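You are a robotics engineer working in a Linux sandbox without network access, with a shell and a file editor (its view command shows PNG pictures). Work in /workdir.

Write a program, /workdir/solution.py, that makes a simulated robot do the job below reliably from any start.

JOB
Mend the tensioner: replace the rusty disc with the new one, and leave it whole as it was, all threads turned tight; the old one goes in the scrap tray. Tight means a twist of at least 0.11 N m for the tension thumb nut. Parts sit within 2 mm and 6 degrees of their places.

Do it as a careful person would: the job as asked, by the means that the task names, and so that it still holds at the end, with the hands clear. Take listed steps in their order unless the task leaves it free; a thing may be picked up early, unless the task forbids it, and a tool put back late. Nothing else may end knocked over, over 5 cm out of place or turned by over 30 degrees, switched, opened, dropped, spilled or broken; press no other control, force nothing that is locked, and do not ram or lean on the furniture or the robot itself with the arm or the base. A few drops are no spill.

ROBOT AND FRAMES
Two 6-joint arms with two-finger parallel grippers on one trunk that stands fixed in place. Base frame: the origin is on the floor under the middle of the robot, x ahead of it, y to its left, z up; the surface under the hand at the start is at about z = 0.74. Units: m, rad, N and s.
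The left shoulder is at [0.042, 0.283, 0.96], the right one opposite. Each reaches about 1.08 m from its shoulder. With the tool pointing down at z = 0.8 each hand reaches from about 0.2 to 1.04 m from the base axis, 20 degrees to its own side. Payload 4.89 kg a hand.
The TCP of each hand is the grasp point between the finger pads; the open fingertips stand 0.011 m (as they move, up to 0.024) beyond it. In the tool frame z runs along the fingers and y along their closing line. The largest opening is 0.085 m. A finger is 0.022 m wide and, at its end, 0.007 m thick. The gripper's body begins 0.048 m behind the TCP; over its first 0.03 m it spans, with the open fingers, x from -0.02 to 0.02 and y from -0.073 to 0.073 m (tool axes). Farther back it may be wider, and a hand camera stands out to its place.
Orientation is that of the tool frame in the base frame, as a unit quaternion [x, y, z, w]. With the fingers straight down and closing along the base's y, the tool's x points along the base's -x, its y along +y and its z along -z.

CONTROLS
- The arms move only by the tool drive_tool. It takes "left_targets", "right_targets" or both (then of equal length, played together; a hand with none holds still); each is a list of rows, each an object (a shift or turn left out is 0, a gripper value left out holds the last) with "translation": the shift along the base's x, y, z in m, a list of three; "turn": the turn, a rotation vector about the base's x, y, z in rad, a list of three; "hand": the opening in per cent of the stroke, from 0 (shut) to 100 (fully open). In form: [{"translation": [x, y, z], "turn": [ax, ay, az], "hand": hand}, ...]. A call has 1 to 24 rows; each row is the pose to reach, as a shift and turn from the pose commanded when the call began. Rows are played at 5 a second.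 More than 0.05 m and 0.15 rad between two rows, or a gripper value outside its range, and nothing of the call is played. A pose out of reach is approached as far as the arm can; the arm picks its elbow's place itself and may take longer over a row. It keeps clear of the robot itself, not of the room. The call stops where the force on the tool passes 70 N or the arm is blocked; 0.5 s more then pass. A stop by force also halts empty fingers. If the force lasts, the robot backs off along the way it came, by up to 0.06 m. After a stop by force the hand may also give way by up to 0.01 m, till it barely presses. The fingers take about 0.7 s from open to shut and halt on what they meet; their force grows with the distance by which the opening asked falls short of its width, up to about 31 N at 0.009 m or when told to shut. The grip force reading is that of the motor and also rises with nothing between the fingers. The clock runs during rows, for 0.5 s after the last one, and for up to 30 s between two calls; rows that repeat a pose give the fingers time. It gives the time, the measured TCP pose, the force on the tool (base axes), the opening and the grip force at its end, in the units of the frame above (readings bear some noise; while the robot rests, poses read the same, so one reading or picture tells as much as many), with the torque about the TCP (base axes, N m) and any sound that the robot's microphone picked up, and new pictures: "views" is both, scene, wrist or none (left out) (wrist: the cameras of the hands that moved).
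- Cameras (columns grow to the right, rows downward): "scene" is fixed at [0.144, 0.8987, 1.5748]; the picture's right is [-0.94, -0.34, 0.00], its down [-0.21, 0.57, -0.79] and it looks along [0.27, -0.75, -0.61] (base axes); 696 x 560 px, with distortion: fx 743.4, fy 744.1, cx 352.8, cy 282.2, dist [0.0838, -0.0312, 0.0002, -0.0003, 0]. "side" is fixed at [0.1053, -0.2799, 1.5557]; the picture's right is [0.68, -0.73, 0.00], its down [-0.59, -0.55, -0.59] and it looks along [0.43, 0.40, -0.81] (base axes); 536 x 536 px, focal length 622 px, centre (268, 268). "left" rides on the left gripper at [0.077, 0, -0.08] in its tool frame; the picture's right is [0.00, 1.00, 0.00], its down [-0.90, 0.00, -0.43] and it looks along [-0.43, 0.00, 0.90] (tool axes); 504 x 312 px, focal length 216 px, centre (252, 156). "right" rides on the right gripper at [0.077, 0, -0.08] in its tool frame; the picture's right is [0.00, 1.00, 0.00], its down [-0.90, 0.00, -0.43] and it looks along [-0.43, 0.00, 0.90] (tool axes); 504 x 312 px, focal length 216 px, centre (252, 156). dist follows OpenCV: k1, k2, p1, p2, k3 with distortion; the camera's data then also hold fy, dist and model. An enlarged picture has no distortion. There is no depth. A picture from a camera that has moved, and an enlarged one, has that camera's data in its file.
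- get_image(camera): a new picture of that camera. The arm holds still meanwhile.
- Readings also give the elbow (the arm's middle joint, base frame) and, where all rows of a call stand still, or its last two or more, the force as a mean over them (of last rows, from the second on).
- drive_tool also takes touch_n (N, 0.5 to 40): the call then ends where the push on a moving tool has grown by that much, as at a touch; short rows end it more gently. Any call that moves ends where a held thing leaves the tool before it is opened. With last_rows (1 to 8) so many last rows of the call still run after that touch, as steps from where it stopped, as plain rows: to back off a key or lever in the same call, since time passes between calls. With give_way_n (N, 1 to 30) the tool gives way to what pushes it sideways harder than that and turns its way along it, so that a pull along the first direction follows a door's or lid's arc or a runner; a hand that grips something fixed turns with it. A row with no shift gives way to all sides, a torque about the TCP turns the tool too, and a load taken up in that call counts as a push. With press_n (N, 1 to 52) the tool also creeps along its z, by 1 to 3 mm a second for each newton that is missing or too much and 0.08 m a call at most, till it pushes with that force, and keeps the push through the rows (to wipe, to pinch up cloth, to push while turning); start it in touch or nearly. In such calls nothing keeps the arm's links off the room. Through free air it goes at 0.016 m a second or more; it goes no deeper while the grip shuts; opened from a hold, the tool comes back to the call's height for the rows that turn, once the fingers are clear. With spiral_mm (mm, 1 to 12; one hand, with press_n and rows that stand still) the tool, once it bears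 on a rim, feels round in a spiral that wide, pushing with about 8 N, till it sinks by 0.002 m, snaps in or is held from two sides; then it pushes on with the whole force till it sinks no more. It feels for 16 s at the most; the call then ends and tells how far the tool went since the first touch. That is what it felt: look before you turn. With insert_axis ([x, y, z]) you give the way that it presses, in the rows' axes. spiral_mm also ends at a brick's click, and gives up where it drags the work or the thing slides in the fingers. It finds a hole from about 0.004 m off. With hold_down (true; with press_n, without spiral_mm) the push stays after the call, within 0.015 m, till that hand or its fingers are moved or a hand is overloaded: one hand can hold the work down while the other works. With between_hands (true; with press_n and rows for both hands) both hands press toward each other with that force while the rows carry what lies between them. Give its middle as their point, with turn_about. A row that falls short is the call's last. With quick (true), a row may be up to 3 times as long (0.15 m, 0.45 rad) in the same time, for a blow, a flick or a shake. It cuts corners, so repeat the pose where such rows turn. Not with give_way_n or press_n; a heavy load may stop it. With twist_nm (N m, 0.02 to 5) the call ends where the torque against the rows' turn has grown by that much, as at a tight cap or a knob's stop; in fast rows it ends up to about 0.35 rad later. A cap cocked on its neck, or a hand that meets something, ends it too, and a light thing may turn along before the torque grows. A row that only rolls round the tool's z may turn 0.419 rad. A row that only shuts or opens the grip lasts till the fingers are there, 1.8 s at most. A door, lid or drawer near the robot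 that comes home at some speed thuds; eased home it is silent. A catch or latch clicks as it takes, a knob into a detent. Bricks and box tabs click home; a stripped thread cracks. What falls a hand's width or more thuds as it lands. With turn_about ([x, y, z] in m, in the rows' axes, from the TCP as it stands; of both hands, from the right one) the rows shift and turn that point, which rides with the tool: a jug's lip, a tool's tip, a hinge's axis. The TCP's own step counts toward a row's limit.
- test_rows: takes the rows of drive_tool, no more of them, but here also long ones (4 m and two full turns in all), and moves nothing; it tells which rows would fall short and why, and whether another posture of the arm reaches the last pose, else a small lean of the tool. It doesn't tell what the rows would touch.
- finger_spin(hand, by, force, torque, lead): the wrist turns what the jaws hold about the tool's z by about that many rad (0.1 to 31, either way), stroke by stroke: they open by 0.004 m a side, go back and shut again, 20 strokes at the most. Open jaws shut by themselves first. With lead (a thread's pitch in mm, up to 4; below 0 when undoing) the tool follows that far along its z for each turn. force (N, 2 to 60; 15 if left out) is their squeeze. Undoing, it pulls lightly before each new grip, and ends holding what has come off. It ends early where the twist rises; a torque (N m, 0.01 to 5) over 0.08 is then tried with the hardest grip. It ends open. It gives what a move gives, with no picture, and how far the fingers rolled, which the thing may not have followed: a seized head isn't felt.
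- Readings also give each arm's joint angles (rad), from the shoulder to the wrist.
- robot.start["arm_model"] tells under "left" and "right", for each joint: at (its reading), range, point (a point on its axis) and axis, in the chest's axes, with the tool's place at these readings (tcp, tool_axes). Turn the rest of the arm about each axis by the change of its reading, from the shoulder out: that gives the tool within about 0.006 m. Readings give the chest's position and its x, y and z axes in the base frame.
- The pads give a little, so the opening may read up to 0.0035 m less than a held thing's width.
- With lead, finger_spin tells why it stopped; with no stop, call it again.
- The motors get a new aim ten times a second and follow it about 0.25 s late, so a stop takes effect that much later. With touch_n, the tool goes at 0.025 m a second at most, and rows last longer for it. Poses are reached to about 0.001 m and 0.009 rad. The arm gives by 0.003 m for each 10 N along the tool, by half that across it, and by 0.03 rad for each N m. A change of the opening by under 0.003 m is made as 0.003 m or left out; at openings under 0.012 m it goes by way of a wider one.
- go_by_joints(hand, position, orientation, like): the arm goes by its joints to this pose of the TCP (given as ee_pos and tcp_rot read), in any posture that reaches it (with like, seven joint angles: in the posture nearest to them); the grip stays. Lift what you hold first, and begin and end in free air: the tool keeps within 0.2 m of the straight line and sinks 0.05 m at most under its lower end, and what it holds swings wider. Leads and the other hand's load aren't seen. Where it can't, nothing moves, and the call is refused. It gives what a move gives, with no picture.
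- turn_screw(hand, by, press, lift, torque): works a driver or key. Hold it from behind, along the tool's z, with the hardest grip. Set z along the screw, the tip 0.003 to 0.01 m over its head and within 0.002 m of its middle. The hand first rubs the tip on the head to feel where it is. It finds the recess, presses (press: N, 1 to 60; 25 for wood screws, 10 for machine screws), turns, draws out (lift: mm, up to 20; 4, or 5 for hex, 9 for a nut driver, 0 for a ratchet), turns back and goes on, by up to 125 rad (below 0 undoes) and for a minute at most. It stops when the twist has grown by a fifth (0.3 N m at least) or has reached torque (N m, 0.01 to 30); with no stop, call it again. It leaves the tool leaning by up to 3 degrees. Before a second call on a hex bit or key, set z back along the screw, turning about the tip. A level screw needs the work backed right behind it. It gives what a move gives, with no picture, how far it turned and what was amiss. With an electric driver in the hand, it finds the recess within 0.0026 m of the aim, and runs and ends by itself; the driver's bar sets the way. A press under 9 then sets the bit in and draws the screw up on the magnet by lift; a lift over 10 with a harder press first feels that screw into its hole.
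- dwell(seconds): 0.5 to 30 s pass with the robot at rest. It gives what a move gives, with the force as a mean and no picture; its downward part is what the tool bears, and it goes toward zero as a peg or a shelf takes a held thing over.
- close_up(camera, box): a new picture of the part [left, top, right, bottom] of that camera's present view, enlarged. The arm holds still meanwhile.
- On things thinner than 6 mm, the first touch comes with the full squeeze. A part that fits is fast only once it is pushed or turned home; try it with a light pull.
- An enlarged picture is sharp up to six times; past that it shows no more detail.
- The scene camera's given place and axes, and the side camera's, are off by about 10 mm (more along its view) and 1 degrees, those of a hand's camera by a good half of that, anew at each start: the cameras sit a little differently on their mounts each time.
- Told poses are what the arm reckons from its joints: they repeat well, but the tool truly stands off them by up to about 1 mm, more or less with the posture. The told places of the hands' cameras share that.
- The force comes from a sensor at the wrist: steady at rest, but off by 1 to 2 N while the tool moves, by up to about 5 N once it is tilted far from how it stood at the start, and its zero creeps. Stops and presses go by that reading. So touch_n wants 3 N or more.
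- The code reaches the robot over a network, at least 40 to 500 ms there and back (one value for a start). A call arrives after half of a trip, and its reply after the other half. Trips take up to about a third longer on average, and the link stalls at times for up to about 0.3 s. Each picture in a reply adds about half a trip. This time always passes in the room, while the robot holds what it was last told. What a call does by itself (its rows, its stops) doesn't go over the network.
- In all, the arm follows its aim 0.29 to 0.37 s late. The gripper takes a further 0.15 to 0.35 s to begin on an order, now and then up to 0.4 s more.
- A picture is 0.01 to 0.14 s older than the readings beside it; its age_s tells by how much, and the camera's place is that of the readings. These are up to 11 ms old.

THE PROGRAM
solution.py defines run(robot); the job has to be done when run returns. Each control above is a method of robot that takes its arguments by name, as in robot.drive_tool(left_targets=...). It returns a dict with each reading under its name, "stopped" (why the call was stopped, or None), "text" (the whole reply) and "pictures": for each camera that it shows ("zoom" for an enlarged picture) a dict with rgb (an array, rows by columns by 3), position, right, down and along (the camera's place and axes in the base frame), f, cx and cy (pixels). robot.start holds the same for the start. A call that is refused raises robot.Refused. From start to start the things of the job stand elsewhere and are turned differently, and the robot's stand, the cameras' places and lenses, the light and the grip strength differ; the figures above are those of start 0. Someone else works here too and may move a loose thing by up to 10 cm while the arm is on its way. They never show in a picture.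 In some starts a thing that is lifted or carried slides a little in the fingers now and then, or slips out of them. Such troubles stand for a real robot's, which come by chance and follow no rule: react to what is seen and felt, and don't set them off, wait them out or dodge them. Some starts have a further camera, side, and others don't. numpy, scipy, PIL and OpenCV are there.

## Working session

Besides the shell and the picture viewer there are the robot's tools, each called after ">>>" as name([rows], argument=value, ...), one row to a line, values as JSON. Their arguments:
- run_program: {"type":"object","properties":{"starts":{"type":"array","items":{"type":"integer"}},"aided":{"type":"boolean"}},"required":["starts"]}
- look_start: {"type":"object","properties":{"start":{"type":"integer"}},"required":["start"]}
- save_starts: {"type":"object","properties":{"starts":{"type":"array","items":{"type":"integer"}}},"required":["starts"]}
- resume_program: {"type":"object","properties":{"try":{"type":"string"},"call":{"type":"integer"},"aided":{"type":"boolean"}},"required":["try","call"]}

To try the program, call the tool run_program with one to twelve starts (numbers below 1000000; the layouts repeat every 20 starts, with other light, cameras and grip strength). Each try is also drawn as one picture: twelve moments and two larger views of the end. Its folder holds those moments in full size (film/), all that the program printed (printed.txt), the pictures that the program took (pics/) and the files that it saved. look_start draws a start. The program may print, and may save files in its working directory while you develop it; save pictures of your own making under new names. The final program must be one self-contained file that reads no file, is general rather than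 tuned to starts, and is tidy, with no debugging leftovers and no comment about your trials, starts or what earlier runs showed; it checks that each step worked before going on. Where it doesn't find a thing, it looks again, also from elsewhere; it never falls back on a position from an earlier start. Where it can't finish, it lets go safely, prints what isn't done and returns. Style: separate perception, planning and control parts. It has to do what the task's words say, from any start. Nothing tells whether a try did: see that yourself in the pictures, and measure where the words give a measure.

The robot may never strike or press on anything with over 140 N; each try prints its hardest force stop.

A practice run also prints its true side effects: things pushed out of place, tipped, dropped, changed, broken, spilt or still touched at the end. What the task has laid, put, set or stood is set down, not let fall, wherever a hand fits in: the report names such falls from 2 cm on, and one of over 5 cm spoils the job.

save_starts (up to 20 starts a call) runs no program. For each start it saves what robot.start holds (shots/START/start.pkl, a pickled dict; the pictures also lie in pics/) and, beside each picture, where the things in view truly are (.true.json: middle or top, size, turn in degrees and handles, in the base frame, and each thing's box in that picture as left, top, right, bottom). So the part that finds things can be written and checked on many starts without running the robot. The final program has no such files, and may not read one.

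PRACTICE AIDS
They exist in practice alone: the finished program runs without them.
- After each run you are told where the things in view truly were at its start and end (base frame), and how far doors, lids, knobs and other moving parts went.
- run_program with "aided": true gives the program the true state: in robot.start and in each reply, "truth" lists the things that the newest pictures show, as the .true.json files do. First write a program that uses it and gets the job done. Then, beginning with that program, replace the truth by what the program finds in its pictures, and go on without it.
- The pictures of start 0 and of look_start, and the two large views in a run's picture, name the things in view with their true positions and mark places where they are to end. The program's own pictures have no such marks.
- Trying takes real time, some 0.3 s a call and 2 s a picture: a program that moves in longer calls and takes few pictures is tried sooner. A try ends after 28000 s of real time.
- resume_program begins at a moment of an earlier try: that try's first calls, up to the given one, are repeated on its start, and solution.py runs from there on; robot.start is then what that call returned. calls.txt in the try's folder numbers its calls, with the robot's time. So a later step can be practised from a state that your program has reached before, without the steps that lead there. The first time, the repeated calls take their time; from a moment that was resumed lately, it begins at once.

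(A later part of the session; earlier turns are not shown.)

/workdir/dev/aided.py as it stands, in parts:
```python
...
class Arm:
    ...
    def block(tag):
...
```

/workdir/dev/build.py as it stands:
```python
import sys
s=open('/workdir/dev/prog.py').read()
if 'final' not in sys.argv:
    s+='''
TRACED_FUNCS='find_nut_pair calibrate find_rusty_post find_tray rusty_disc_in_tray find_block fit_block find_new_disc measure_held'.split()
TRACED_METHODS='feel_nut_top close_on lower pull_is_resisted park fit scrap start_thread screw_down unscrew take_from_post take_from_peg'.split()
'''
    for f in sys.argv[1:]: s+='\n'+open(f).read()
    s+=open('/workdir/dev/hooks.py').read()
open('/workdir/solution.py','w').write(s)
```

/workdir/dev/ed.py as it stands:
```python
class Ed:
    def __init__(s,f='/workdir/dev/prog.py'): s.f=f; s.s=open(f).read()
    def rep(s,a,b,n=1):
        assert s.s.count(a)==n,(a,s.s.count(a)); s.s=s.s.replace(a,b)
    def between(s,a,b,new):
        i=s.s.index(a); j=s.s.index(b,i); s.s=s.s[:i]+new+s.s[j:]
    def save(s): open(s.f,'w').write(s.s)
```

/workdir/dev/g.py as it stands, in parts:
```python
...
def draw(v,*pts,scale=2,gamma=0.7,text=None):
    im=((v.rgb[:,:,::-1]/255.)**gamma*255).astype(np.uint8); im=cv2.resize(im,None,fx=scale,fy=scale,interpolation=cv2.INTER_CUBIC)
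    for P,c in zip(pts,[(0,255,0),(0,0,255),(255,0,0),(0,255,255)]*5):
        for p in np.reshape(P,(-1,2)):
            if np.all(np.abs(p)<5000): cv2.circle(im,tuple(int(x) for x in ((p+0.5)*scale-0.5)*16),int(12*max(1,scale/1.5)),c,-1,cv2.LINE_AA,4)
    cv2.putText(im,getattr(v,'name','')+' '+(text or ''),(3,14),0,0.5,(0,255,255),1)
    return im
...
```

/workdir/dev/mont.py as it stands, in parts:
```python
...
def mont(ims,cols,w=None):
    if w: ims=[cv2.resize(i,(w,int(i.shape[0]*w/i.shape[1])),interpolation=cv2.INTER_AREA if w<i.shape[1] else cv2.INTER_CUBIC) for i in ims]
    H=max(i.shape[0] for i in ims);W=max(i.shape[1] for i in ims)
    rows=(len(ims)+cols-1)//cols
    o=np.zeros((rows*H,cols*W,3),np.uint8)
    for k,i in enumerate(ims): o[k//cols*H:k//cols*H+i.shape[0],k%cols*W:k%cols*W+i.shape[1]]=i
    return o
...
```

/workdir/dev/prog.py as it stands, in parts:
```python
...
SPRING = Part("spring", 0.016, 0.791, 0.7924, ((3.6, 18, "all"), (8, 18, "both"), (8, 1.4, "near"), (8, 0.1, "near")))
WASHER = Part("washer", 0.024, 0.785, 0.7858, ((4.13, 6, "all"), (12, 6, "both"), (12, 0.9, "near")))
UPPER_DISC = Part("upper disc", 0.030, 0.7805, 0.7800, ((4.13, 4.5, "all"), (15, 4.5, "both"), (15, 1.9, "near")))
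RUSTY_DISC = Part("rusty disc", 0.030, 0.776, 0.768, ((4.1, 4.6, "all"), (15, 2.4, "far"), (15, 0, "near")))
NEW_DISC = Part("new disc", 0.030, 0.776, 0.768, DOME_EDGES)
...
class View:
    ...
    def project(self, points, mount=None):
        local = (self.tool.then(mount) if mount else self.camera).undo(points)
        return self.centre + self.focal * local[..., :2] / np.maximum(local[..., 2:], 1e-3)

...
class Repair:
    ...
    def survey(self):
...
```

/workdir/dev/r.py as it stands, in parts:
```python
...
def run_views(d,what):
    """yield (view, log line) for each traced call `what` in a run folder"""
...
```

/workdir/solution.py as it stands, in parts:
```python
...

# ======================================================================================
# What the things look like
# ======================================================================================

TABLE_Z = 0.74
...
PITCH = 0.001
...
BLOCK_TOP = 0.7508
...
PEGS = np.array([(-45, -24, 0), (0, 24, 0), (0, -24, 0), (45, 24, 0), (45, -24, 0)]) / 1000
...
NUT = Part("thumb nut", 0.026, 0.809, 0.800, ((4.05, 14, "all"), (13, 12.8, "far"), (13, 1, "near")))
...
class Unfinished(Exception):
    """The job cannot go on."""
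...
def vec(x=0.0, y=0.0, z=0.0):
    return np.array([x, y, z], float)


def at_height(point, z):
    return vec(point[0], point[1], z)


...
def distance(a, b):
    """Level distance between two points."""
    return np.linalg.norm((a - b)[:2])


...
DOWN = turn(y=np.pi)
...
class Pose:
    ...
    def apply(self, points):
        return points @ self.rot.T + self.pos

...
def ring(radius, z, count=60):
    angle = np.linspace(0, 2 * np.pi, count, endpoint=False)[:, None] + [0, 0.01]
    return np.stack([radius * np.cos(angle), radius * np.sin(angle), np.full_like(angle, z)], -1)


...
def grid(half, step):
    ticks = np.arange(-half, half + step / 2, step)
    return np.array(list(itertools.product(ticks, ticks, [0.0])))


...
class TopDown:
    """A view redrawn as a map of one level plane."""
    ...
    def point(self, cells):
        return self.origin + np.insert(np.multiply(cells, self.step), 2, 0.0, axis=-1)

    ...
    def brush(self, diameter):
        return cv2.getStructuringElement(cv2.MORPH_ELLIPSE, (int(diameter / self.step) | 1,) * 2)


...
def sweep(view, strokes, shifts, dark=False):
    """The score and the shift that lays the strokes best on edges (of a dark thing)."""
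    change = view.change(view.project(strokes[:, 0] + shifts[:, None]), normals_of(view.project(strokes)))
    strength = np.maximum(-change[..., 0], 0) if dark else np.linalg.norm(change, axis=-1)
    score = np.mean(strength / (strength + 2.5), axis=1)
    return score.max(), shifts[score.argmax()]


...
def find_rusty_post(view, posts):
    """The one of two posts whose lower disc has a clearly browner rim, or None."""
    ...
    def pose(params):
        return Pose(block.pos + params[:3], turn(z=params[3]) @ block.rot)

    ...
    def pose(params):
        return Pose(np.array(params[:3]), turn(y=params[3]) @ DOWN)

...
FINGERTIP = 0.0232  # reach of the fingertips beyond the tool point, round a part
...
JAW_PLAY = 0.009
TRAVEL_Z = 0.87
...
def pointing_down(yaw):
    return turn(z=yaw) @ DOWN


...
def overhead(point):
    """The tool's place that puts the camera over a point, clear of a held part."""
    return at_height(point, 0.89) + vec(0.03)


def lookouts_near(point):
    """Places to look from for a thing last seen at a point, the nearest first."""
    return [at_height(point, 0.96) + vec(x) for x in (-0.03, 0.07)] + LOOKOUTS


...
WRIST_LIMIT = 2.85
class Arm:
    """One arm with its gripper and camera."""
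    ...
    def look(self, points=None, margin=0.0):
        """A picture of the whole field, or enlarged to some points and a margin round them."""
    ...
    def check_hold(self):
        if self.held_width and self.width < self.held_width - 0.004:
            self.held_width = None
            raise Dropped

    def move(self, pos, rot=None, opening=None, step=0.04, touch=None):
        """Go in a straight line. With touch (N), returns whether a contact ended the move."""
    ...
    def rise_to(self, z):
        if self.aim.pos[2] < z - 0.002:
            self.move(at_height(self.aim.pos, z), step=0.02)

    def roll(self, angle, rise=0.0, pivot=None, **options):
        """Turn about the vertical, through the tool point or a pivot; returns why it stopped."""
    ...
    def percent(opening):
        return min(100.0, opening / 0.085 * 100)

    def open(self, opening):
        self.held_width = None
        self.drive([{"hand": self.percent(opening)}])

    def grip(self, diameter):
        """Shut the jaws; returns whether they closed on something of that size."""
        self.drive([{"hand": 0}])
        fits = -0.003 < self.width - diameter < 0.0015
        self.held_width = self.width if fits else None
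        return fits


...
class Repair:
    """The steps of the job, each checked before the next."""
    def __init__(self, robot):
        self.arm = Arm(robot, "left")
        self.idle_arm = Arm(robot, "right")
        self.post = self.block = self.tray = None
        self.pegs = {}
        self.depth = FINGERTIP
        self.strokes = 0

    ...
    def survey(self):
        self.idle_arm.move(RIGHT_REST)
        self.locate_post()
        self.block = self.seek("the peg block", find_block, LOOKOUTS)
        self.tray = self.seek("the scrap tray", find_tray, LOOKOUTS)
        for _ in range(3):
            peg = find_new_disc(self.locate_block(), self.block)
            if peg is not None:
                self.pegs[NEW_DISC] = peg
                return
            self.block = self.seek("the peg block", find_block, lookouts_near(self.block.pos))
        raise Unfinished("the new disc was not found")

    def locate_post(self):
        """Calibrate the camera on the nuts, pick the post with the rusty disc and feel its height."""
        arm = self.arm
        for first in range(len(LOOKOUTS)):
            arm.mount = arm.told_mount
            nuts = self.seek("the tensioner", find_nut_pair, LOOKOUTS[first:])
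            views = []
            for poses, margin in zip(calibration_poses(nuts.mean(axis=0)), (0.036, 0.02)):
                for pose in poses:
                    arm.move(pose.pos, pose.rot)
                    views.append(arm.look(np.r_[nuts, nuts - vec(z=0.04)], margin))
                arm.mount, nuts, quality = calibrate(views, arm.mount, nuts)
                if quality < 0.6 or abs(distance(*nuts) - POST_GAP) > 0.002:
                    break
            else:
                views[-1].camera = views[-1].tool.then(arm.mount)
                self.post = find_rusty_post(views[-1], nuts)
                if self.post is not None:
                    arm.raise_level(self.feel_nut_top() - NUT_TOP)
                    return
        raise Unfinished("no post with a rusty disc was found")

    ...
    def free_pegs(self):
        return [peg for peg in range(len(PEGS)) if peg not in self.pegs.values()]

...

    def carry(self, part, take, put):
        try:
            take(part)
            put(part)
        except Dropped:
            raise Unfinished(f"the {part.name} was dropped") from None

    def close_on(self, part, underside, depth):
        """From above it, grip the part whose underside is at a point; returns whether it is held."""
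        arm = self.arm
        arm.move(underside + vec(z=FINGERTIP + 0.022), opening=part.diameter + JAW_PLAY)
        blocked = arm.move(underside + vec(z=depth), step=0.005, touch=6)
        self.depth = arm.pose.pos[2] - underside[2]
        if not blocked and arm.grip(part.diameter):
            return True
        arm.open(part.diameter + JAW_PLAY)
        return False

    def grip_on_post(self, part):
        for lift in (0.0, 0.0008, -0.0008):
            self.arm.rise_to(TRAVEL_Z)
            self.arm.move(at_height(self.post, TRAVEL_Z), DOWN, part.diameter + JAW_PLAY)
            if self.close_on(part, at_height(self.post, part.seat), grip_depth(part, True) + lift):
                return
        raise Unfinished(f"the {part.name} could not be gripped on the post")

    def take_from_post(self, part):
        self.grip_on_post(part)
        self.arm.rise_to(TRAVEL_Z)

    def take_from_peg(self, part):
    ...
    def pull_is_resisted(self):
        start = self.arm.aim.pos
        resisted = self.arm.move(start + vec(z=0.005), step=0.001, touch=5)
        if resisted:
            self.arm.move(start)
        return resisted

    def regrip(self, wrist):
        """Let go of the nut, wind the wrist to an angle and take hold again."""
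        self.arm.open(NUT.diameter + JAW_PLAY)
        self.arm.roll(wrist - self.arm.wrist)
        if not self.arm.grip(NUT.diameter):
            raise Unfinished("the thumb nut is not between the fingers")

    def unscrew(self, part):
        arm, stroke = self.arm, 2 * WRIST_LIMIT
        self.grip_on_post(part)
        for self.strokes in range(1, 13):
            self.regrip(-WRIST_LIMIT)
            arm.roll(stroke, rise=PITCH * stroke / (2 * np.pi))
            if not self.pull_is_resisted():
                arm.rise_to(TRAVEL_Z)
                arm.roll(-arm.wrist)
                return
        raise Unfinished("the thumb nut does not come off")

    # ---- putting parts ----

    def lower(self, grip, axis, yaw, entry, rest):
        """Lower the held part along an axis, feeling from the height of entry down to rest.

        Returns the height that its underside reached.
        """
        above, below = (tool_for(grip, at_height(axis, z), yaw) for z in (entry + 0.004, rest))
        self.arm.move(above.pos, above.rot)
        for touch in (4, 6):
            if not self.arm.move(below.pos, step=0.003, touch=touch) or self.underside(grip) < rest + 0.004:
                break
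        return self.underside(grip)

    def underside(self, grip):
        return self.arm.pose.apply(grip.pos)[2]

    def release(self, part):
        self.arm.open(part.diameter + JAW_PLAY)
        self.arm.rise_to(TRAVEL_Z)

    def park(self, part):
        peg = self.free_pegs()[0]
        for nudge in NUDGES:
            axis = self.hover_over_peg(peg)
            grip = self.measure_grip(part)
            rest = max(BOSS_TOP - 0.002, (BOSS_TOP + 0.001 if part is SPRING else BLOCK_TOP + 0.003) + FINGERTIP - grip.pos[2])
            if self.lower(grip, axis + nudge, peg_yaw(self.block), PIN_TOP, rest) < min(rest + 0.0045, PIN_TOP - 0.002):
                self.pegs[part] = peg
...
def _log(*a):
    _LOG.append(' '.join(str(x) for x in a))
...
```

```bash
cd /workdir && python3 - <<'EOF'
import sys; sys.path.insert(0,'/workdir/dev')
from ed import Ed
e=Ed()
e.rep('''# ======================================================================================
# Planning
''','''def changed_spots(before, after):
    """Places where two views from one pose differ, the plainest first."""
    old, new = (TopDown(view, BLOCK_TOP, 0.002) for view in (before, after))
    change = np.linalg.norm(cv2.GaussianBlur(new.lab - old.lab, (0, 0), 1), axis=-1) * (old.seen & new.seen)
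    change = cv2.GaussianBlur(np.minimum(change, 20), (0, 0), 3)
    peaks = np.argwhere((change == cv2.dilate(change, new.brush(0.03))) & (change > 2 * np.median(change[new.seen]) + 1))
    return [new.point(peak[::-1]) for peak in sorted(peaks, key=lambda peak: -change[tuple(peak)])]


def spot_fallen(view, part, near, taken):
    """The score and the place of the part's underside near a point, away from places that are taken."""
    strokes = np.concatenate([ring(radius / 1000, z / 1000, int(4 * radius)) for radius, z, _ in part.edges[:2]])
    shifts = np.array([shift for shift in grid(0.02, 0.0005) if all(distance(near + shift, place) > 0.008 for place in taken)])
    trials = [(*sweep(view, strokes + at_height(near, z), shifts), z) for z in TABLE_Z + np.arange(0, 0.04, 0.005)]
    score, shift, z = max(trials, key=lambda trial: trial[0])
    return score, at_height(near + shift, z)


# ======================================================================================
# Planning
''')
e.rep('''def lookouts_near(point):''','''def overview(post):
    """The tool's place from which the camera sees the whole work round a post."""
    return at_height(post, 1.10) - vec(0.05)


def lookouts_near(point):''')
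e.rep('''        if self.held_width and self.width < self.held_width - 0.004:
''','''        if self.held_width and (self.width < self.held_width - 0.004 or "left the tool" in (self.reply["stopped"] or "")):
''')
e.rep('''        self.post = self.block = self.tray = None
''','''        self.post = self.block = self.tray = self.first_overview = None
''')
e.rep('''        self.locate_post()
        self.block =''','''        self.locate_post()
        self.first_overview = self.look_over()
        self.block =''')
e.rep('''    def locate_post(self):''','''    def look_over(self):
        self.arm.rise_to(TRAVEL_Z)
        self.arm.move(overview(self.post), DOWN, 0.085)
        return self.arm.look()

    def locate_post(self):''')
e.between('''    def carry(self''','''    def close_on''','''    def carry(self, part, take, put):
        """Take a part and put it; should it slip from the fingers, fetch it from where it fell."""
        for _ in range(4):
            try:
                take(part)
                return put(part)
            except Dropped:
                take = self.retrieve
        raise Unfinished(f"the {part.name} keeps slipping from the fingers")

''')
e.between('''    def unscrew(self''','''    # ---- putting''','''    def unscrew(self, part):
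        arm, stroke = self.arm, 2 * WRIST_LIMIT
        self.grip_on_post(part)
        while self.pull_is_resisted():
            self.strokes += 1
            if self.strokes > 12:
                raise Unfinished("the thumb nut does not come off")
            self.regrip(-WRIST_LIMIT)
            arm.roll(stroke, rise=PITCH * stroke / (2 * np.pi))
        arm.rise_to(TRAVEL_Z)
        arm.roll(-arm.wrist)

    # ---- fetching a part that has fallen ----

    def retrieve(self, part):
        """Take up a fallen part from where it is seen, or else from the pin that it was over."""
        arm = self.arm
        lost_at = arm.pose.pos
        arm.open(part.diameter + JAW_PLAY)
        arm.rise_to(TRAVEL_Z)
        arm.roll(-arm.wrist)
        pins = [self.block.apply(peg) for peg in PEGS] + list(self.posts)
        spots = changed_spots(self.first_overview, self.look_over())[:12]
        for spot in sorted(spots, key=lambda spot: distance(spot, lost_at)):
            for _ in range(2):
                arm.move(overhead(spot), DOWN)
                score, spot = spot_fallen(arm.look(spot, 0.045), part, spot, pins)
            if score > 0.6:
                return self.take_from_bench(part, spot)
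        peg = min(self.free_pegs(), key=lambda peg: distance(pins[peg], lost_at))
        if distance(pins[peg], lost_at) < distance(self.post, lost_at):
            self.pegs[part] = peg
            return self.take_from_peg(part)
        return self.unscrew(part) if part is NUT else self.take_from_post(part)

    def take_from_bench(self, part, place):
        """Feel down beside the part to what it lies on and grip it there, from one side or another."""
        arm = self.arm
        for yaw in (0, 0.8, -0.8, 1.5):
            arm.move(at_height(place, TRAVEL_Z), pointing_down(yaw), part.diameter + JAW_PLAY)
            arm.move(at_height(place, TABLE_Z + FINGERTIP - 0.003), step=0.003, touch=4)
            arm.move(arm.aim.pos + vec(z=0.001))
            held = arm.grip(part.diameter)
            if not held:
                arm.open(part.diameter + JAW_PLAY)
            self.depth = FINGERTIP
            arm.rise_to(TRAVEL_Z)
            if held:
                return
        raise Unfinished(f"the fallen {part.name} could not be picked up")

''')
e.rep('''                self.post = find_rusty_post(views[-1], nuts)
''','''                self.posts, self.post = nuts, find_rusty_post(views[-1], nuts)
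''')
e.rep("        self.post = self.block = self.tray = self.first_overview = None","        self.posts = self.post = self.block = self.tray = self.first_overview = None")
e.save()
b=open('/workdir/dev/build.py').read().replace("find_nut_pair calibrate","changed_spots spot_fallen find_nut_pair calibrate").replace("feel_nut_top close_on","retrieve take_from_bench feel_nut_top close_on"); open('/workdir/dev/build.py','w').write(b)
EOF
cat > dev/inj_drop.py <<'EOF'
# dev only: in some carries the fingers let go once, at a random moment of the free way
DROP_SHARE=1.0
_carry=Repair.carry
_drive=Arm.drive
_S={}
def _carry2(self,part,take,put):
    rng=_S.setdefault('rng',np.random.default_rng(int(abs(self.arm.robot.start['left_ee_pos'][0])*1e4)+DROP_SEED))
    _S['left']=None
    if rng.random()<DROP_SHARE: _S['left']=rng.uniform(0.01,0.30)
    _S['part']=part.name
    return _carry(self,part,take,put)
def _drive2(self,rows,**o):
    if self.side=='left' and self.held_width and _S.get('left') is not None and not o and 'translation' in rows[0]:
        T=np.array([r['translation'] for r in rows]); L=np.linalg.norm(T[-1])
        if L>0.008:
            if L>_S['left']:
                f=_S['left']/L; _S['left']=None
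                n=max(1,int(np.ceil(f*len(rows))))+1
                _drive(self,[{'translation':(T[-1]*f*k/n).tolist(),'turn':(np.array(rows[-1]['turn'])*f*k/n).tolist()} for k in range(1,n+1)])
                _log('! drop',_S['part'],self.pose.pos.round(3)); print('drop',_S['part'],self.pose.pos.round(3))
                _drive(self,[{'hand':self.percent(self.width+0.006)}]); _drive(self,[{'hand':0}])
                self.aim=self.pose
                self.reply={**self.reply,'stopped':'stopped in row 3 (left hand): the held thing left the tool'}
                return self.reply['stopped']
            _S['left']-=L
    return _drive(self,rows,**o)
Repair.carry=_carry2; Arm.drive=_drive2
DROP_SEED=0
EOF
python3 dev/build.py dev/inj_drop.py; python3 -c "import ast;ast.parse(open('solution.py').read())"
```

```text
(no output)
```

>>> run_program(starts=[0,2,3,6,10,13])

```text
start 0: the program ran to its end; ended at 274 s after 168 calls; force stops 1, the hardest at 80 N; side effects: none; picture: runs/019_start0/film.png
truly, at the start (base frame, m): disc middle [0.458, 0.129, 0.764], turned -110.0 degrees; disc middle [0.565, 0.014, 0.783], turned -90.0 degrees; release washer middle [0.565, 0.014, 0.788], turned -90.0 degrees; tension spring middle [0.565, 0.014, 0.8], turned -90.0 degrees; disc middle [0.565, -0.054, 0.778], turned -90.0 degrees; disc middle [0.565, -0.054, 0.783], turned -90.0 degrees; release washer middle [0.565, -0.054, 0.788], turned -90.0 degrees; tension spring middle [0.565, -0.054, 0.8], turned -90.0 degrees; tension thumb nut middle [0.565, 0.014, 0.816], turned -90.0 degrees; tension thumb nut middle [0.565, -0.054, 0.816], turned -90.0 degrees; rusty disc middle [0.565, 0.014, 0.778], turned -90.0 degrees; scrap tray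 top [0.442, -0.093, 0.744], turned 179.0 degrees; peg block middle [0.496, 0.164, 0.755], turned -110.0 degrees; scrap tray middle [0.442, -0.093, 0.751], turned 179.0 degrees; eyelet anvil middle [0.51, -0.335, 0.76], turned -90.0 degrees; die spring middle [0.605, -0.365, 0.762], turned -90.0 degrees
truly, at the end (base frame, m): disc middle [0.459, 0.129, 0.764], turned -110.0 degrees; disc middle [0.565, 0.013, 0.783], turned -90.0 degrees; release washer middle [0.565, 0.013, 0.788], turned -90.0 degrees; tension spring middle [0.565, 0.014, 0.8], turned -89.0 degrees; disc middle [0.565, -0.054, 0.778], turned -90.0 degrees; disc middle [0.565, -0.054, 0.783], turned -90.0 degrees; release washer middle [0.565, -0.054, 0.788], turned -90.0 degrees; tension spring middle [0.565, -0.054, 0.8], turned -90.0 degrees; tension thumb nut middle [0.489, 0.214, 0.769], turned -43.0 degrees; tension thumb nut middle [0.565, -0.054, 0.816], turned -90.0 degrees; rusty disc middle [0.565, 0.014, 0.778], turned -90.0 degrees; scrap tray top [0.442, -0.093, 0.744], turned 179.0 degrees; peg block middle [0.496, 0.164, 0.755], turned -110.0 degrees; eyelet anvil middle [0.51, -0.455, 0.76], turned -90.0 degrees; scrap tray middle [0.442, -0.093, 0.751], turned 179.0 degrees; eyelet anvil middle [0.51, -0.415, 0.76], turned -90.0 degrees
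drop thumb nut [0.513 0.182 0.872]
drop spring [0.565 0.014 0.856]
Stopped: the arm was stopped on its way: stopped in row 20 (left hand): the force on the tool passed its limit at 80 N (the readings are from after the stop); the commanded pose is now the measured one. Not done: take the spring off; take the washer off; take the upper disc off; lay the rusty disc in the scrap tray; fit the new disc; fit the upper disc; fit the washer; fit the spring; start the thumb nut on its thread; turn the thumb nut tight.
calls 168 sim 273.8 real 323

start 2: the program ran to its end; ended at 204 s after 97 calls; force stops 1, the hardest at 70 N; side effects: none; picture: runs/019_start2/film.png
truly, at the start (base frame, m): disc middle [0.562, 0.223, 0.764], turned -95.0 degrees; disc middle [0.565, 0.064, 0.783], turned -90.0 degrees; release washer middle [0.565, 0.064, 0.788], turned -90.0 degrees; tension spring middle [0.565, 0.064, 0.8], turned -90.0 degrees; disc middle [0.565, -0.004, 0.778], turned -90.0 degrees; disc middle [0.565, -0.004, 0.783], turned -90.0 degrees; release washer middle [0.565, -0.004, 0.788], turned -90.0 degrees; tension spring middle [0.565, -0.004, 0.8], turned -90.0 degrees; tension thumb nut middle [0.565, 0.064, 0.816], turned -90.0 degrees; tension thumb nut middle [0.565, -0.004, 0.816], turned -90.0 degrees; rusty disc middle [0.565, 0.064, 0.778], turned -90.0 degrees; scrap tray top [0.599, -0.136, 0.744], turned -129.0 degrees; die spring middle [0.605, -0.315, 0.762], turned -90.0 degrees; eyelet anvil middle [0.51, -0.285, 0.76], turned -90.0 degrees; die spring middle [0.605, -0.38, 0.762], turned -90.0 degrees; scrap tray middle [0.599, -0.136, 0.751], turned -129.0 degrees
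truly, at the end (base frame, m): disc middle [0.562, 0.223, 0.764], turned -95.0 degrees; disc middle [0.565, 0.064, 0.783], turned -90.0 degrees; release washer middle [0.565, 0.064, 0.788], turned -90.0 degrees; tension spring middle [0.565, 0.064, 0.8], turned -90.0 degrees; disc middle [0.565, -0.004, 0.778], turned -90.0 degrees; disc middle [0.565, -0.004, 0.783], turned -90.0 degrees; release washer middle [0.565, -0.004, 0.788], turned -90.0 degrees; tension spring middle [0.565, -0.004, 0.8], turned -90.0 degrees; tension thumb nut middle [0.639, 0.208, 0.754], turned -133.0 degrees; tension thumb nut middle [0.565, -0.004, 0.816], turned -90.0 degrees; rusty disc middle [0.565, 0.064, 0.778], turned -90.0 degrees; scrap tray top [0.599, -0.136, 0.744], turned -129.0 degrees; eyelet anvil middle [0.51, -0.405, 0.76], turned -90.0 degrees; eyelet anvil middle [0.51, -0.365, 0.76], turned -90.0 degrees; hook anvil middle [0.51, -0.325, 0.76], turned -90.0 degrees; scrap tray middle [0.599, -0.136, 0.751], turned -129.0 degrees
drop thumb nut [0.616 0.255 0.889]
Stopped: the arm was stopped on its way: stopped in row 11 (left hand): the force on the tool passed its limit at 70 N (the readings are from after the stop); the commanded pose is now the measured one. Not done: take the thumb nut off; take the spring off; take the washer off; take the upper disc off; lay the rusty disc in the scrap tray; fit the new disc; fit the upper disc; fit the washer; fit the spring; start the thumb nut on its thread; turn the thumb nut tight.
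calls 97 sim 203.6 real 226

start 3: the program ran to its end; ended at 202 s after 121 calls; force stops 1, the hardest at 77 N; side effects: die leaflet was pushed out of place; picture: runs/019_start3/film.png
truly, at the start (base frame, m): disc middle [0.513, 0.164, 0.764], turned -90.0 degrees; disc middle [0.565, 0.014, 0.783], turned -90.0 degrees; release washer middle [0.565, 0.014, 0.788], turned -90.0 degrees; tension spring middle [0.565, 0.014, 0.8], turned -90.0 degrees; disc middle [0.565, -0.054, 0.778], turned -90.0 degrees; disc middle [0.565, -0.054, 0.783], turned -90.0 degrees; release washer middle [0.565, -0.054, 0.788], turned -90.0 degrees; tension spring middle [0.565, -0.054, 0.8], turned -90.0 degrees; tension thumb nut middle [0.565, 0.014, 0.816], turned -90.0 degrees; tension thumb nut middle [0.565, -0.054, 0.816], turned -90.0 degrees; rusty disc middle [0.565, 0.014, 0.778], turned -90.0 degrees; scrap tray top [0.536, -0.223, 0.744], turned -75.0 degrees; die spring middle [0.605, -0.365, 0.762], turned -90.0 degrees; die spring middle [0.605, -0.43, 0.762], turned -90.0 degrees; eyelet anvil middle [0.51, -0.335, 0.76], turned -90.0 degrees; hook anvil middle [0.51, -0.375, 0.76], turned -90.0 degrees
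truly, at the end (base frame, m): disc middle [0.513, 0.164, 0.764], turned -90.0 degrees; disc middle [0.565, 0.014, 0.783], turned -90.0 degrees; release washer middle [0.565, 0.014, 0.788], turned -90.0 degrees; tension spring middle [0.565, 0.014, 0.8], turned -90.0 degrees; disc middle [0.565, -0.054, 0.778], turned -90.0 degrees; disc middle [0.565, -0.054, 0.783], turned -90.0 degrees; release washer middle [0.565, -0.054, 0.788], turned -90.0 degrees; tension spring middle [0.565, -0.054, 0.8], turned -90.0 degrees; tension thumb nut middle [0.559, 0.096, 0.752], turned 172.0 degrees; tension thumb nut middle [0.565, -0.054, 0.816], turned -90.0 degrees; rusty disc middle [0.565, 0.014, 0.778], turned -90.0 degrees; scrap tray top [0.536, -0.223, 0.744], turned -75.0 degrees; eyelet anvil middle [0.51, -0.455, 0.76], turned -90.0 degrees; eyelet anvil middle [0.51, -0.415, 0.76], turned -90.0 degrees; peg block middle [0.537, 0.209, 0.755], turned -90.0 degrees; hook anvil middle [0.51, -0.375, 0.76], turned -90.0 degrees
drop thumb nut [0.566 0.113 0.88 ]
Stopped: the arm was stopped on its way: stopped in row 12 (left hand): the force on the tool passed its limit at 77 N (the readings are from after the stop); the commanded pose is now the measured one. Not done: take the thumb nut off; take the spring off; take the washer off; take the upper disc off; lay the rusty disc in the scrap tray; fit the new disc; fit the upper disc; fit the washer; fit the spring; start the thumb nut on its thread; turn the thumb nut tight.
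calls 121 sim 201.8 real 230

start 6: the program ran to its end; ended at 211 s after 107 calls; force stops 1, the hardest at 87 N; side effects: none; picture: runs/019_start6/film.png
truly, at the start (base frame, m): disc middle [0.441, 0.159, 0.764], turned -105.0 degrees; disc middle [0.565, 0.064, 0.783], turned -90.0 degrees; release washer middle [0.565, 0.064, 0.788], turned -90.0 degrees; tension spring middle [0.565, 0.064, 0.8], turned -90.0 degrees; disc middle [0.565, -0.004, 0.778], turned -90.0 degrees; disc middle [0.565, -0.004, 0.783], turned -90.0 degrees; release washer middle [0.565, -0.004, 0.788], turned -90.0 degrees; tension spring middle [0.565, -0.004, 0.8], turned -90.0 degrees; tension thumb nut middle [0.565, 0.064, 0.816], turned -90.0 degrees; tension thumb nut middle [0.565, -0.004, 0.816], turned -90.0 degrees; rusty disc middle [0.565, 0.064, 0.778], turned -90.0 degrees; scrap tray top [0.471, -0.16, 0.744], turned -57.0 degrees; die spring middle [0.605, -0.315, 0.762], turned -90.0 degrees; eyelet anvil middle [0.51, -0.285, 0.76], turned -90.0 degrees; hook anvil middle [0.51, -0.325, 0.76], turned -90.0 degrees; die spring middle [0.605, -0.38, 0.762], turned -90.0 degrees
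truly, at the end (base frame, m): disc middle [0.441, 0.159, 0.764], turned -105.0 degrees; disc middle [0.565, 0.064, 0.783], turned -90.0 degrees; release washer middle [0.565, 0.064, 0.788], turned -90.0 degrees; tension spring middle [0.565, 0.064, 0.8], turned -90.0 degrees; disc middle [0.565, -0.004, 0.778], turned -90.0 degrees; disc middle [0.565, -0.004, 0.783], turned -90.0 degrees; release washer middle [0.565, -0.004, 0.788], turned -90.0 degrees; tension spring middle [0.565, -0.004, 0.8], turned -90.0 degrees; tension thumb nut middle [0.463, 0.246, 0.769], turned -86.0 degrees; tension thumb nut middle [0.565, -0.004, 0.816], turned -90.0 degrees; rusty disc middle [0.565, 0.064, 0.778], turned -90.0 degrees; scrap tray top [0.471, -0.16, 0.744], turned -57.0 degrees; peg block middle [0.475, 0.196, 0.755], turned -105.0 degrees; eyelet anvil middle [0.51, -0.405, 0.76], turned -90.0 degrees; eyelet anvil middle [0.51, -0.365, 0.76], turned -90.0 degrees; scrap tray middle [0.471, -0.16, 0.751], turned -57.0 degrees
drop thumb nut [0.464 0.247 0.83 ]
Stopped: the arm was stopped on its way: stopped in row 2 (left hand): the force on the tool passed its limit at 87 N (the readings are from after the stop); the commanded pose is now the measured one. Not done: take the thumb nut off; take the spring off; take the washer off; take the upper disc off; lay the rusty disc in the scrap tray; fit the new disc; fit the upper disc; fit the washer; fit the spring; start the thumb nut on its thread; turn the thumb nut tight.
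calls 107 sim 210.6 real 232

start 10: the program ran to its end; ended at 228 s after 113 calls; force stops 1, the hardest at 103 N; side effects: none; picture: runs/019_start10/film.png
truly, at the start (base frame, m): disc middle [0.634, 0.199, 0.764], turned -56.0 degrees; disc middle [0.565, 0.064, 0.783], turned -90.0 degrees; release washer middle [0.565, 0.064, 0.788], turned -90.0 degrees; tension spring middle [0.565, 0.064, 0.8], turned -90.0 degrees; disc middle [0.565, -0.004, 0.778], turned -90.0 degrees; disc middle [0.565, -0.004, 0.783], turned -90.0 degrees; release washer middle [0.565, -0.004, 0.788], turned -90.0 degrees; tension spring middle [0.565, -0.004, 0.8], turned -90.0 degrees; tension thumb nut middle [0.565, 0.064, 0.816], turned -90.0 degrees; tension thumb nut middle [0.565, -0.004, 0.816], turned -90.0 degrees; rusty disc middle [0.565, 0.064, 0.778], turned -90.0 degrees; scrap tray top [0.42, -0.026, 0.744], turned 36.0 degrees; die spring middle [0.605, -0.315, 0.762], turned -90.0 degrees; leaflet middle [0.793, -0.108, 0.873], turned -91.0 degrees; die spring middle [0.605, -0.38, 0.762], turned -90.0 degrees; eyelet anvil middle [0.51, -0.285, 0.76], turned -90.0 degrees
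truly, at the end (base frame, m): disc middle [0.635, 0.2, 0.764], turned -50.0 degrees; disc middle [0.565, 0.064, 0.783], turned -90.0 degrees; release washer middle [0.565, 0.064, 0.788], turned -90.0 degrees; tension spring middle [0.565, 0.064, 0.8], turned -90.0 degrees; disc middle [0.565, -0.004, 0.778], turned -90.0 degrees; disc middle [0.565, -0.004, 0.783], turned -90.0 degrees; release washer middle [0.565, -0.004, 0.788], turned -90.0 degrees; tension spring middle [0.565, -0.004, 0.8], turned -90.0 degrees; tension thumb nut middle [0.577, 0.204, 0.752], turned 1.0 degrees; tension thumb nut middle [0.565, -0.004, 0.816], turned -90.0 degrees; rusty disc middle [0.565, 0.064, 0.778], turned -90.0 degrees; scrap tray top [0.42, -0.026, 0.744], turned 36.0 degrees; scrap tray middle [0.42, -0.026, 0.751], turned 36.0 degrees; eyelet anvil middle [0.51, -0.405, 0.76], turned -90.0 degrees; eyelet anvil middle [0.51, -0.365, 0.76], turned -90.0 degrees; hook anvil middle [0.51, -0.325, 0.76], turned -90.0 degrees
drop thumb nut [0.586 0.106 0.875]
Stopped: the arm was stopped on its way: stopped in row 9 (left hand): the force on the tool passed its limit at 103 N (the readings are from after the stop); the commanded pose is now the measured one. Not done: take the thumb nut off; take the spring off; take the washer off; take the upper disc off; lay the rusty disc in the scrap tray; fit the new disc; fit the upper disc; fit the washer; fit the spring; start the thumb nut on its thread; turn the thumb nut tight.
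calls 113 sim 227.4 real 261

start 13: the program ran to its end; ended at 286 s after 165 calls; force stops 0; side effects: die leaflet was pushed out of place; picture: runs/019_start13/film.png
truly, at the start (base frame, m): disc middle [0.677, 0.209, 0.764], turned -82.0 degrees; disc middle [0.615, 0.114, 0.783], turned -90.0 degrees; release washer middle [0.615, 0.114, 0.788], turned -90.0 degrees; tension spring middle [0.615, 0.114, 0.8], turned -90.0 degrees; disc middle [0.615, 0.046, 0.778], turned -90.0 degrees; disc middle [0.615, 0.046, 0.783], turned -90.0 degrees; release washer middle [0.615, 0.046, 0.788], turned -90.0 degrees; tension spring middle [0.615, 0.046, 0.8], turned -90.0 degrees; tension thumb nut middle [0.615, 0.114, 0.816], turned -90.0 degrees; tension thumb nut middle [0.615, 0.046, 0.816], turned -90.0 degrees; rusty disc middle [0.615, 0.114, 0.778], turned -90.0 degrees; scrap tray top [0.539, -0.092, 0.744], turned -103.0 degrees; eyelet anvil middle [0.56, -0.235, 0.76], turned -90.0 degrees; hook anvil middle [0.56, -0.275, 0.76], turned -90.0 degrees; scrap tray middle [0.539, -0.092, 0.751], turned -103.0 degrees; eyelet anvil middle [0.56, -0.315, 0.76], turned -90.0 degrees
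truly, at the end (base frame, m): disc middle [0.681, 0.213, 0.764], turned -81.0 degrees; disc middle [0.615, 0.114, 0.783], turned -90.0 degrees; release washer middle [0.615, 0.114, 0.788], turned -90.0 degrees; tension spring middle [0.615, 0.114, 0.8], turned -90.0 degrees; disc middle [0.615, 0.046, 0.778], turned -90.0 degrees; disc middle [0.615, 0.046, 0.783], turned -90.0 degrees; release washer middle [0.615, 0.046, 0.788], turned -90.0 degrees; tension spring middle [0.615, 0.046, 0.8], turned -90.0 degrees; tension thumb nut middle [0.714, 0.036, 0.747], turned 20.0 degrees; tension thumb nut middle [0.615, 0.046, 0.816], turned -90.0 degrees; rusty disc middle [0.615, 0.114, 0.778], turned -90.0 degrees; scrap tray top [0.539, -0.092, 0.744], turned -103.0 degrees; scrap tray middle [0.539, -0.092, 0.751], turned -103.0 degrees; eyelet anvil middle [0.56, -0.355, 0.76], turned -90.0 degrees; hook punch middle [0.56, -0.705, 0.768], turned -90.0 degrees; eyelet anvil middle [0.56, -0.315, 0.76], turned -90.0 degrees
drop thumb nut [0.67  0.185 0.88 ]
Stopped: the thumb nut could not be gripped on its peg. Not done: take the thumb nut off; take the spring off; take the washer off; take the upper disc off; lay the rusty disc in the scrap tray; fit the new disc; fit the upper disc; fit the washer; fit the spring; start the thumb nut on its thread; turn the thumb nut tight.
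calls 165 sim 286.0 real 309
```

```bash
cd /workdir && for s in 0 2 3 6 10 13; do echo "== $s"; grep "^! drop\|changed_spots\|spot_fallen\|take_from_bench\|limit" runs/019_start$s/log.txt | cut -c1-150 | sed -e 's/\* spot_fallen[a-z ]*-> //' -e 's/\.[0-9],/,/g' -e 's/\.[0-9]\]/]/g' | awk '/^\[/{n++; if(n%2==0) printf "%s ", $0; next}{print ""; print}' | grep -v '^$' | cut -c1-330; done
cat > /tmp/t5.py <<'EOF'
import sys; sys.path.insert(0,'/workdir/dev')
from r import *
ims=[]
for s in (2,3,10,13):
    d=f'/workdir/runs/019_start{s}'
    V=[v for v,l in run_views(d,'close')]
    after=next(run_views(d,'changed_spots'))[0]
    before=[v for v in V if np.linalg.norm(v.tool.pos-after.tool.pos)<0.003][0]
    sp=changed_spots(before,after)
    ims+=[draw(after,after.project(np.array(sp)),scale=1),np.clip(cv2.absdiff(before.rgb,after.rgb).astype(int)*4,0,255).astype(np.uint8)]
cv2.imwrite('/workdir/dev/m1.png',mont(ims,2))
EOF
python3 /tmp/t5.py
```

```text
== 0
! drop thumb nut [0.513 0.182 0.872]
* changed_spots -> [[514, 182, 750] [588, 16, 750] [760, 232, 750] [950, -400, 750] [828, 226, 750] [966, 430, 750.8
[0.6494 [510, 179, 755]] 
* take_from_bench thumb nut -> None
! drop spring [0.565 0.014 0.856]
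* changed_spots -> [[588, 16, 750] [490, 228, 750] [490, 212, 750] [844, 232, 750] [978, 296, 750] [910, 260, 750]
[0.4351 [569, 21, 740]] [0.4617 [541, -36, 740]] [0.3548 [472, 232, 775]] [0.3634 [471, 233, 775]] [0.4427 [748, -160, 740]] [0.5011 [769, 219, 775]] [0.4863 [831, 234, 770]] [0.5682 [504, -334, 775]] 
  #165 drive_ t268.5 [0.8957, 0.2093, 0.903] j0.068 w0.086 F[-3, -0, 3] T0.05  stopped in row 20 (left hand): the force on the tool passed its l
* retrieve raised Unfinished('the arm was stopped on its way: stopped in row 20 (left hand): the force on the tool passed its limit at 80 N (the readi
== 2
! drop thumb nut [0.616 0.255 0.889]
* changed_spots -> [[588, 64, 750] [638, 206, 750] [752, -138, 750] [814, -136, 750] [944, 498, 750] [936, -186, 750
[0.3921 [636, 208, 750]] [0.5341 [575, 64, 740]] 
  #94 drive_ t197.0 [0.8871, 0.2632, 0.9056] j-0.035 w0.0853 F[-2, -1, 2] T-0.22  stopped in row 11 (left hand): the force on the tool passed it
* retrieve raised Unfinished('the arm was stopped on its way: stopped in row 11 (left hand): the force on the tool passed its limit at 70 N (the readi
== 3
! drop thumb nut [0.566 0.113 0.88 ]
* changed_spots -> [[590, 14, 750] [560, 94, 750] [1028, 464, 750] [1004, -272, 750] [1028, -282, 750] [936, -400, 7
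[0.3447 [556, 96, 755]] [0.5029 [577, 12, 740]] [0.3449 [571, -49, 740]] [0.1557 [845, 280, 750]] [0.2675 [869, -180, 740]] [0.2562 [867, -189, 755]] [0.2205 [895, -236, 755]] [0.0000 [844, -392, 740]] 
  #118 drive_ t195.4 [0.954, 0.346, 0.8896] j-0.082 w0.0853 F[-6, 1, 2] T0.17  stopped in row 12 (left hand): the force on the tool passed its l
* retrieve raised Unfinished('the arm was stopped on its way: stopped in row 12 (left hand): the force on the tool passed its limit at 77 N (the readi
== 6
! drop thumb nut [0.464 0.247 0.83 ]
* changed_spots -> [[590, 66, 750] [462, 258, 750] [1002, 498, 750] [1028, -222, 750] [878, 272, 750] [982, 316, 750
[0.3576 [471, 244, 740]] [0.5156 [578, 65, 740]] [0.4379 [854, 307, 740]] 
  #104 drive_ t204.1 [0.896, 0.2866, 0.9032] j-0.031 w0.0856 F[-11, -2, 7] T0.09  stopped in row 2 (left hand): the force on the tool passed its
* retrieve raised Unfinished('the arm was stopped on its way: stopped in row 2 (left hand): the force on the tool passed its limit at 87 N (the readin
== 10
! drop thumb nut [0.586 0.106 0.875]
* changed_spots -> [[580, 202, 750] [590, 64, 750] [952, -356, 750] [974, -400, 750] [584, 16, 750] [774, -136, 750.
[0.5034 [577, 64, 740]] [0.3191 [574, -5, 745]] [0.3199 [584, 210, 745]] [0.3843 [771, -164, 775]] [0.4565 [835, -125, 760]] [0.4778 [803, -183, 740]] 
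  #110 drive_ t220.9 [0.8962, 0.1243, 0.9041] j0.169 w0.086 F[-7, 4, 9] T0.44  stopped in row 9 (left hand): the force on the tool passed its li
* retrieve raised Unfinished('the arm was stopped on its way: stopped in row 9 (left hand): the force on the tool passed its limit at 103 N (the readi
== 13
! drop thumb nut [0.67  0.185 0.88 ]
* changed_spots -> [[712, 38, 750] [638, 116, 750] [806, 342, 750] [854, 338, 750] [850, -194, 750] [808, -118, 750.
[0.5631 [625, 116, 740]] [0.5476 [714, 36, 740]] [0.1596 [784, 338, 765]] [0.1643 [853, 330, 760]] [0.1633 [841, 422, 745]] [0.2696 [778, -128, 770]] [0.1636 [945, 407, 740]] [0.2224 [1023, 385, 750]] [0.0000 [896, -158, 740]] [0.1795 [878, -177, 745]] [0.2776 [1022, -162, 760]] [0.2049 [1021, -285, 745]] 
```

View /workdir/dev/m1.png

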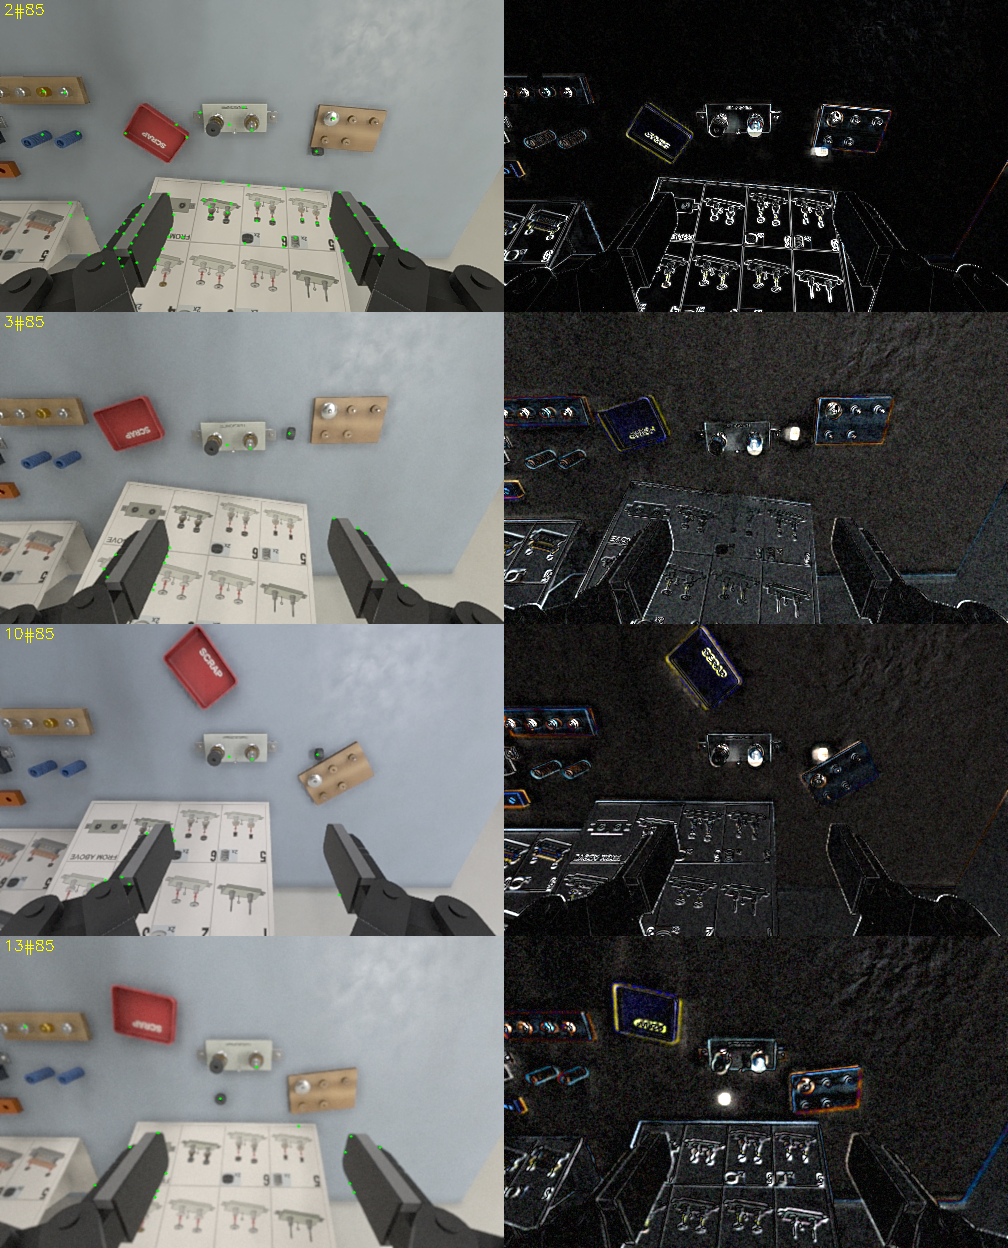

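```bash
cd /workdir && cat > dev/x_drops.py <<'EOF'
import pickle as _p
def run(robot):
    r=Repair(robot); r.survey(); arm=r.arm
    rng=np.random.default_rng(int(abs(robot.start['left_ee_pos'][0])*1e4))
    names={NUT:'tension thumb nut',SPRING:'tension spring',WASHER:'release washer',UPPER_DISC:'disc',RUSTY_DISC:'rusty disc',NEW_DISC:'disc'}
    def pack(v): return dict(rgb=arm.reply['pictures']['zoom']['rgb'],f=v.focal,c=v.centre,tool=(v.tool.pos,v.tool.rot),mount=(arm.mount.pos,arm.mount.rot),truth=arm.reply.get('truth'))
    out=[]; prev=pack(r.look_over())
    for part in (NUT,SPRING,WASHER,UPPER_DISC,RUSTY_DISC,NEW_DISC):
        try:
            (r.unscrew if part is NUT else r.take_from_peg if part is NEW_DISC else r.take_from_post)(part)
        except Unfinished as e:
            print(e); break
        goal=r.tray if part is RUSTY_DISC else r.block.pos
        p=r.post+(goal-r.post)*rng.uniform(0.15,1.1)+vec(*rng.uniform(-.02,.02,2))
        arm.move(at_height(p,0.88),DOWN); arm.move(at_height(p,rng.uniform(0.85,0.89))); arm.open(part.diameter+0.008)
        now=pack(r.look_over())
        old=[t['centre'] for t in prev['truth'] if 'centre' in t]
        c=[t for t in now['truth'] if t['name']==names[part] and min(np.linalg.norm(np.subtract(t['centre'],o)) for o in old)>0.008]
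        rec=dict(part=part.name,before=prev,after=now,post=r.post,posts=r.posts,block=(r.block.pos,r.block.rot),lost=p,true=c[0] if c else None); prev=now
        print(part.name[:5],*((np.round((np.array(c[0]['centre'])-at_height(p,0))*1000).astype(int).tolist(),c[0]['tilt']) if c else ['unseen']),end='; ')
        if c and c[0]['centre'][0]<r.post[0]+0.11 and distance(np.array(c[0]['centre']),r.post)<0.33:
            s=np.array(c[0]['centre'])+vec(*rng.uniform(-.004,.004,2)); s[2]=BLOCK_TOP
            arm.move(overhead(s),DOWN); rec['near']=s; rec['close']=pack(arm.look(s,0.04))
        out.append(rec)
    _p.dump(out,open('drops.pkl','wb'))
EOF
python3 dev/build.py dev/x_drops.py
```

```text
(no output)
```

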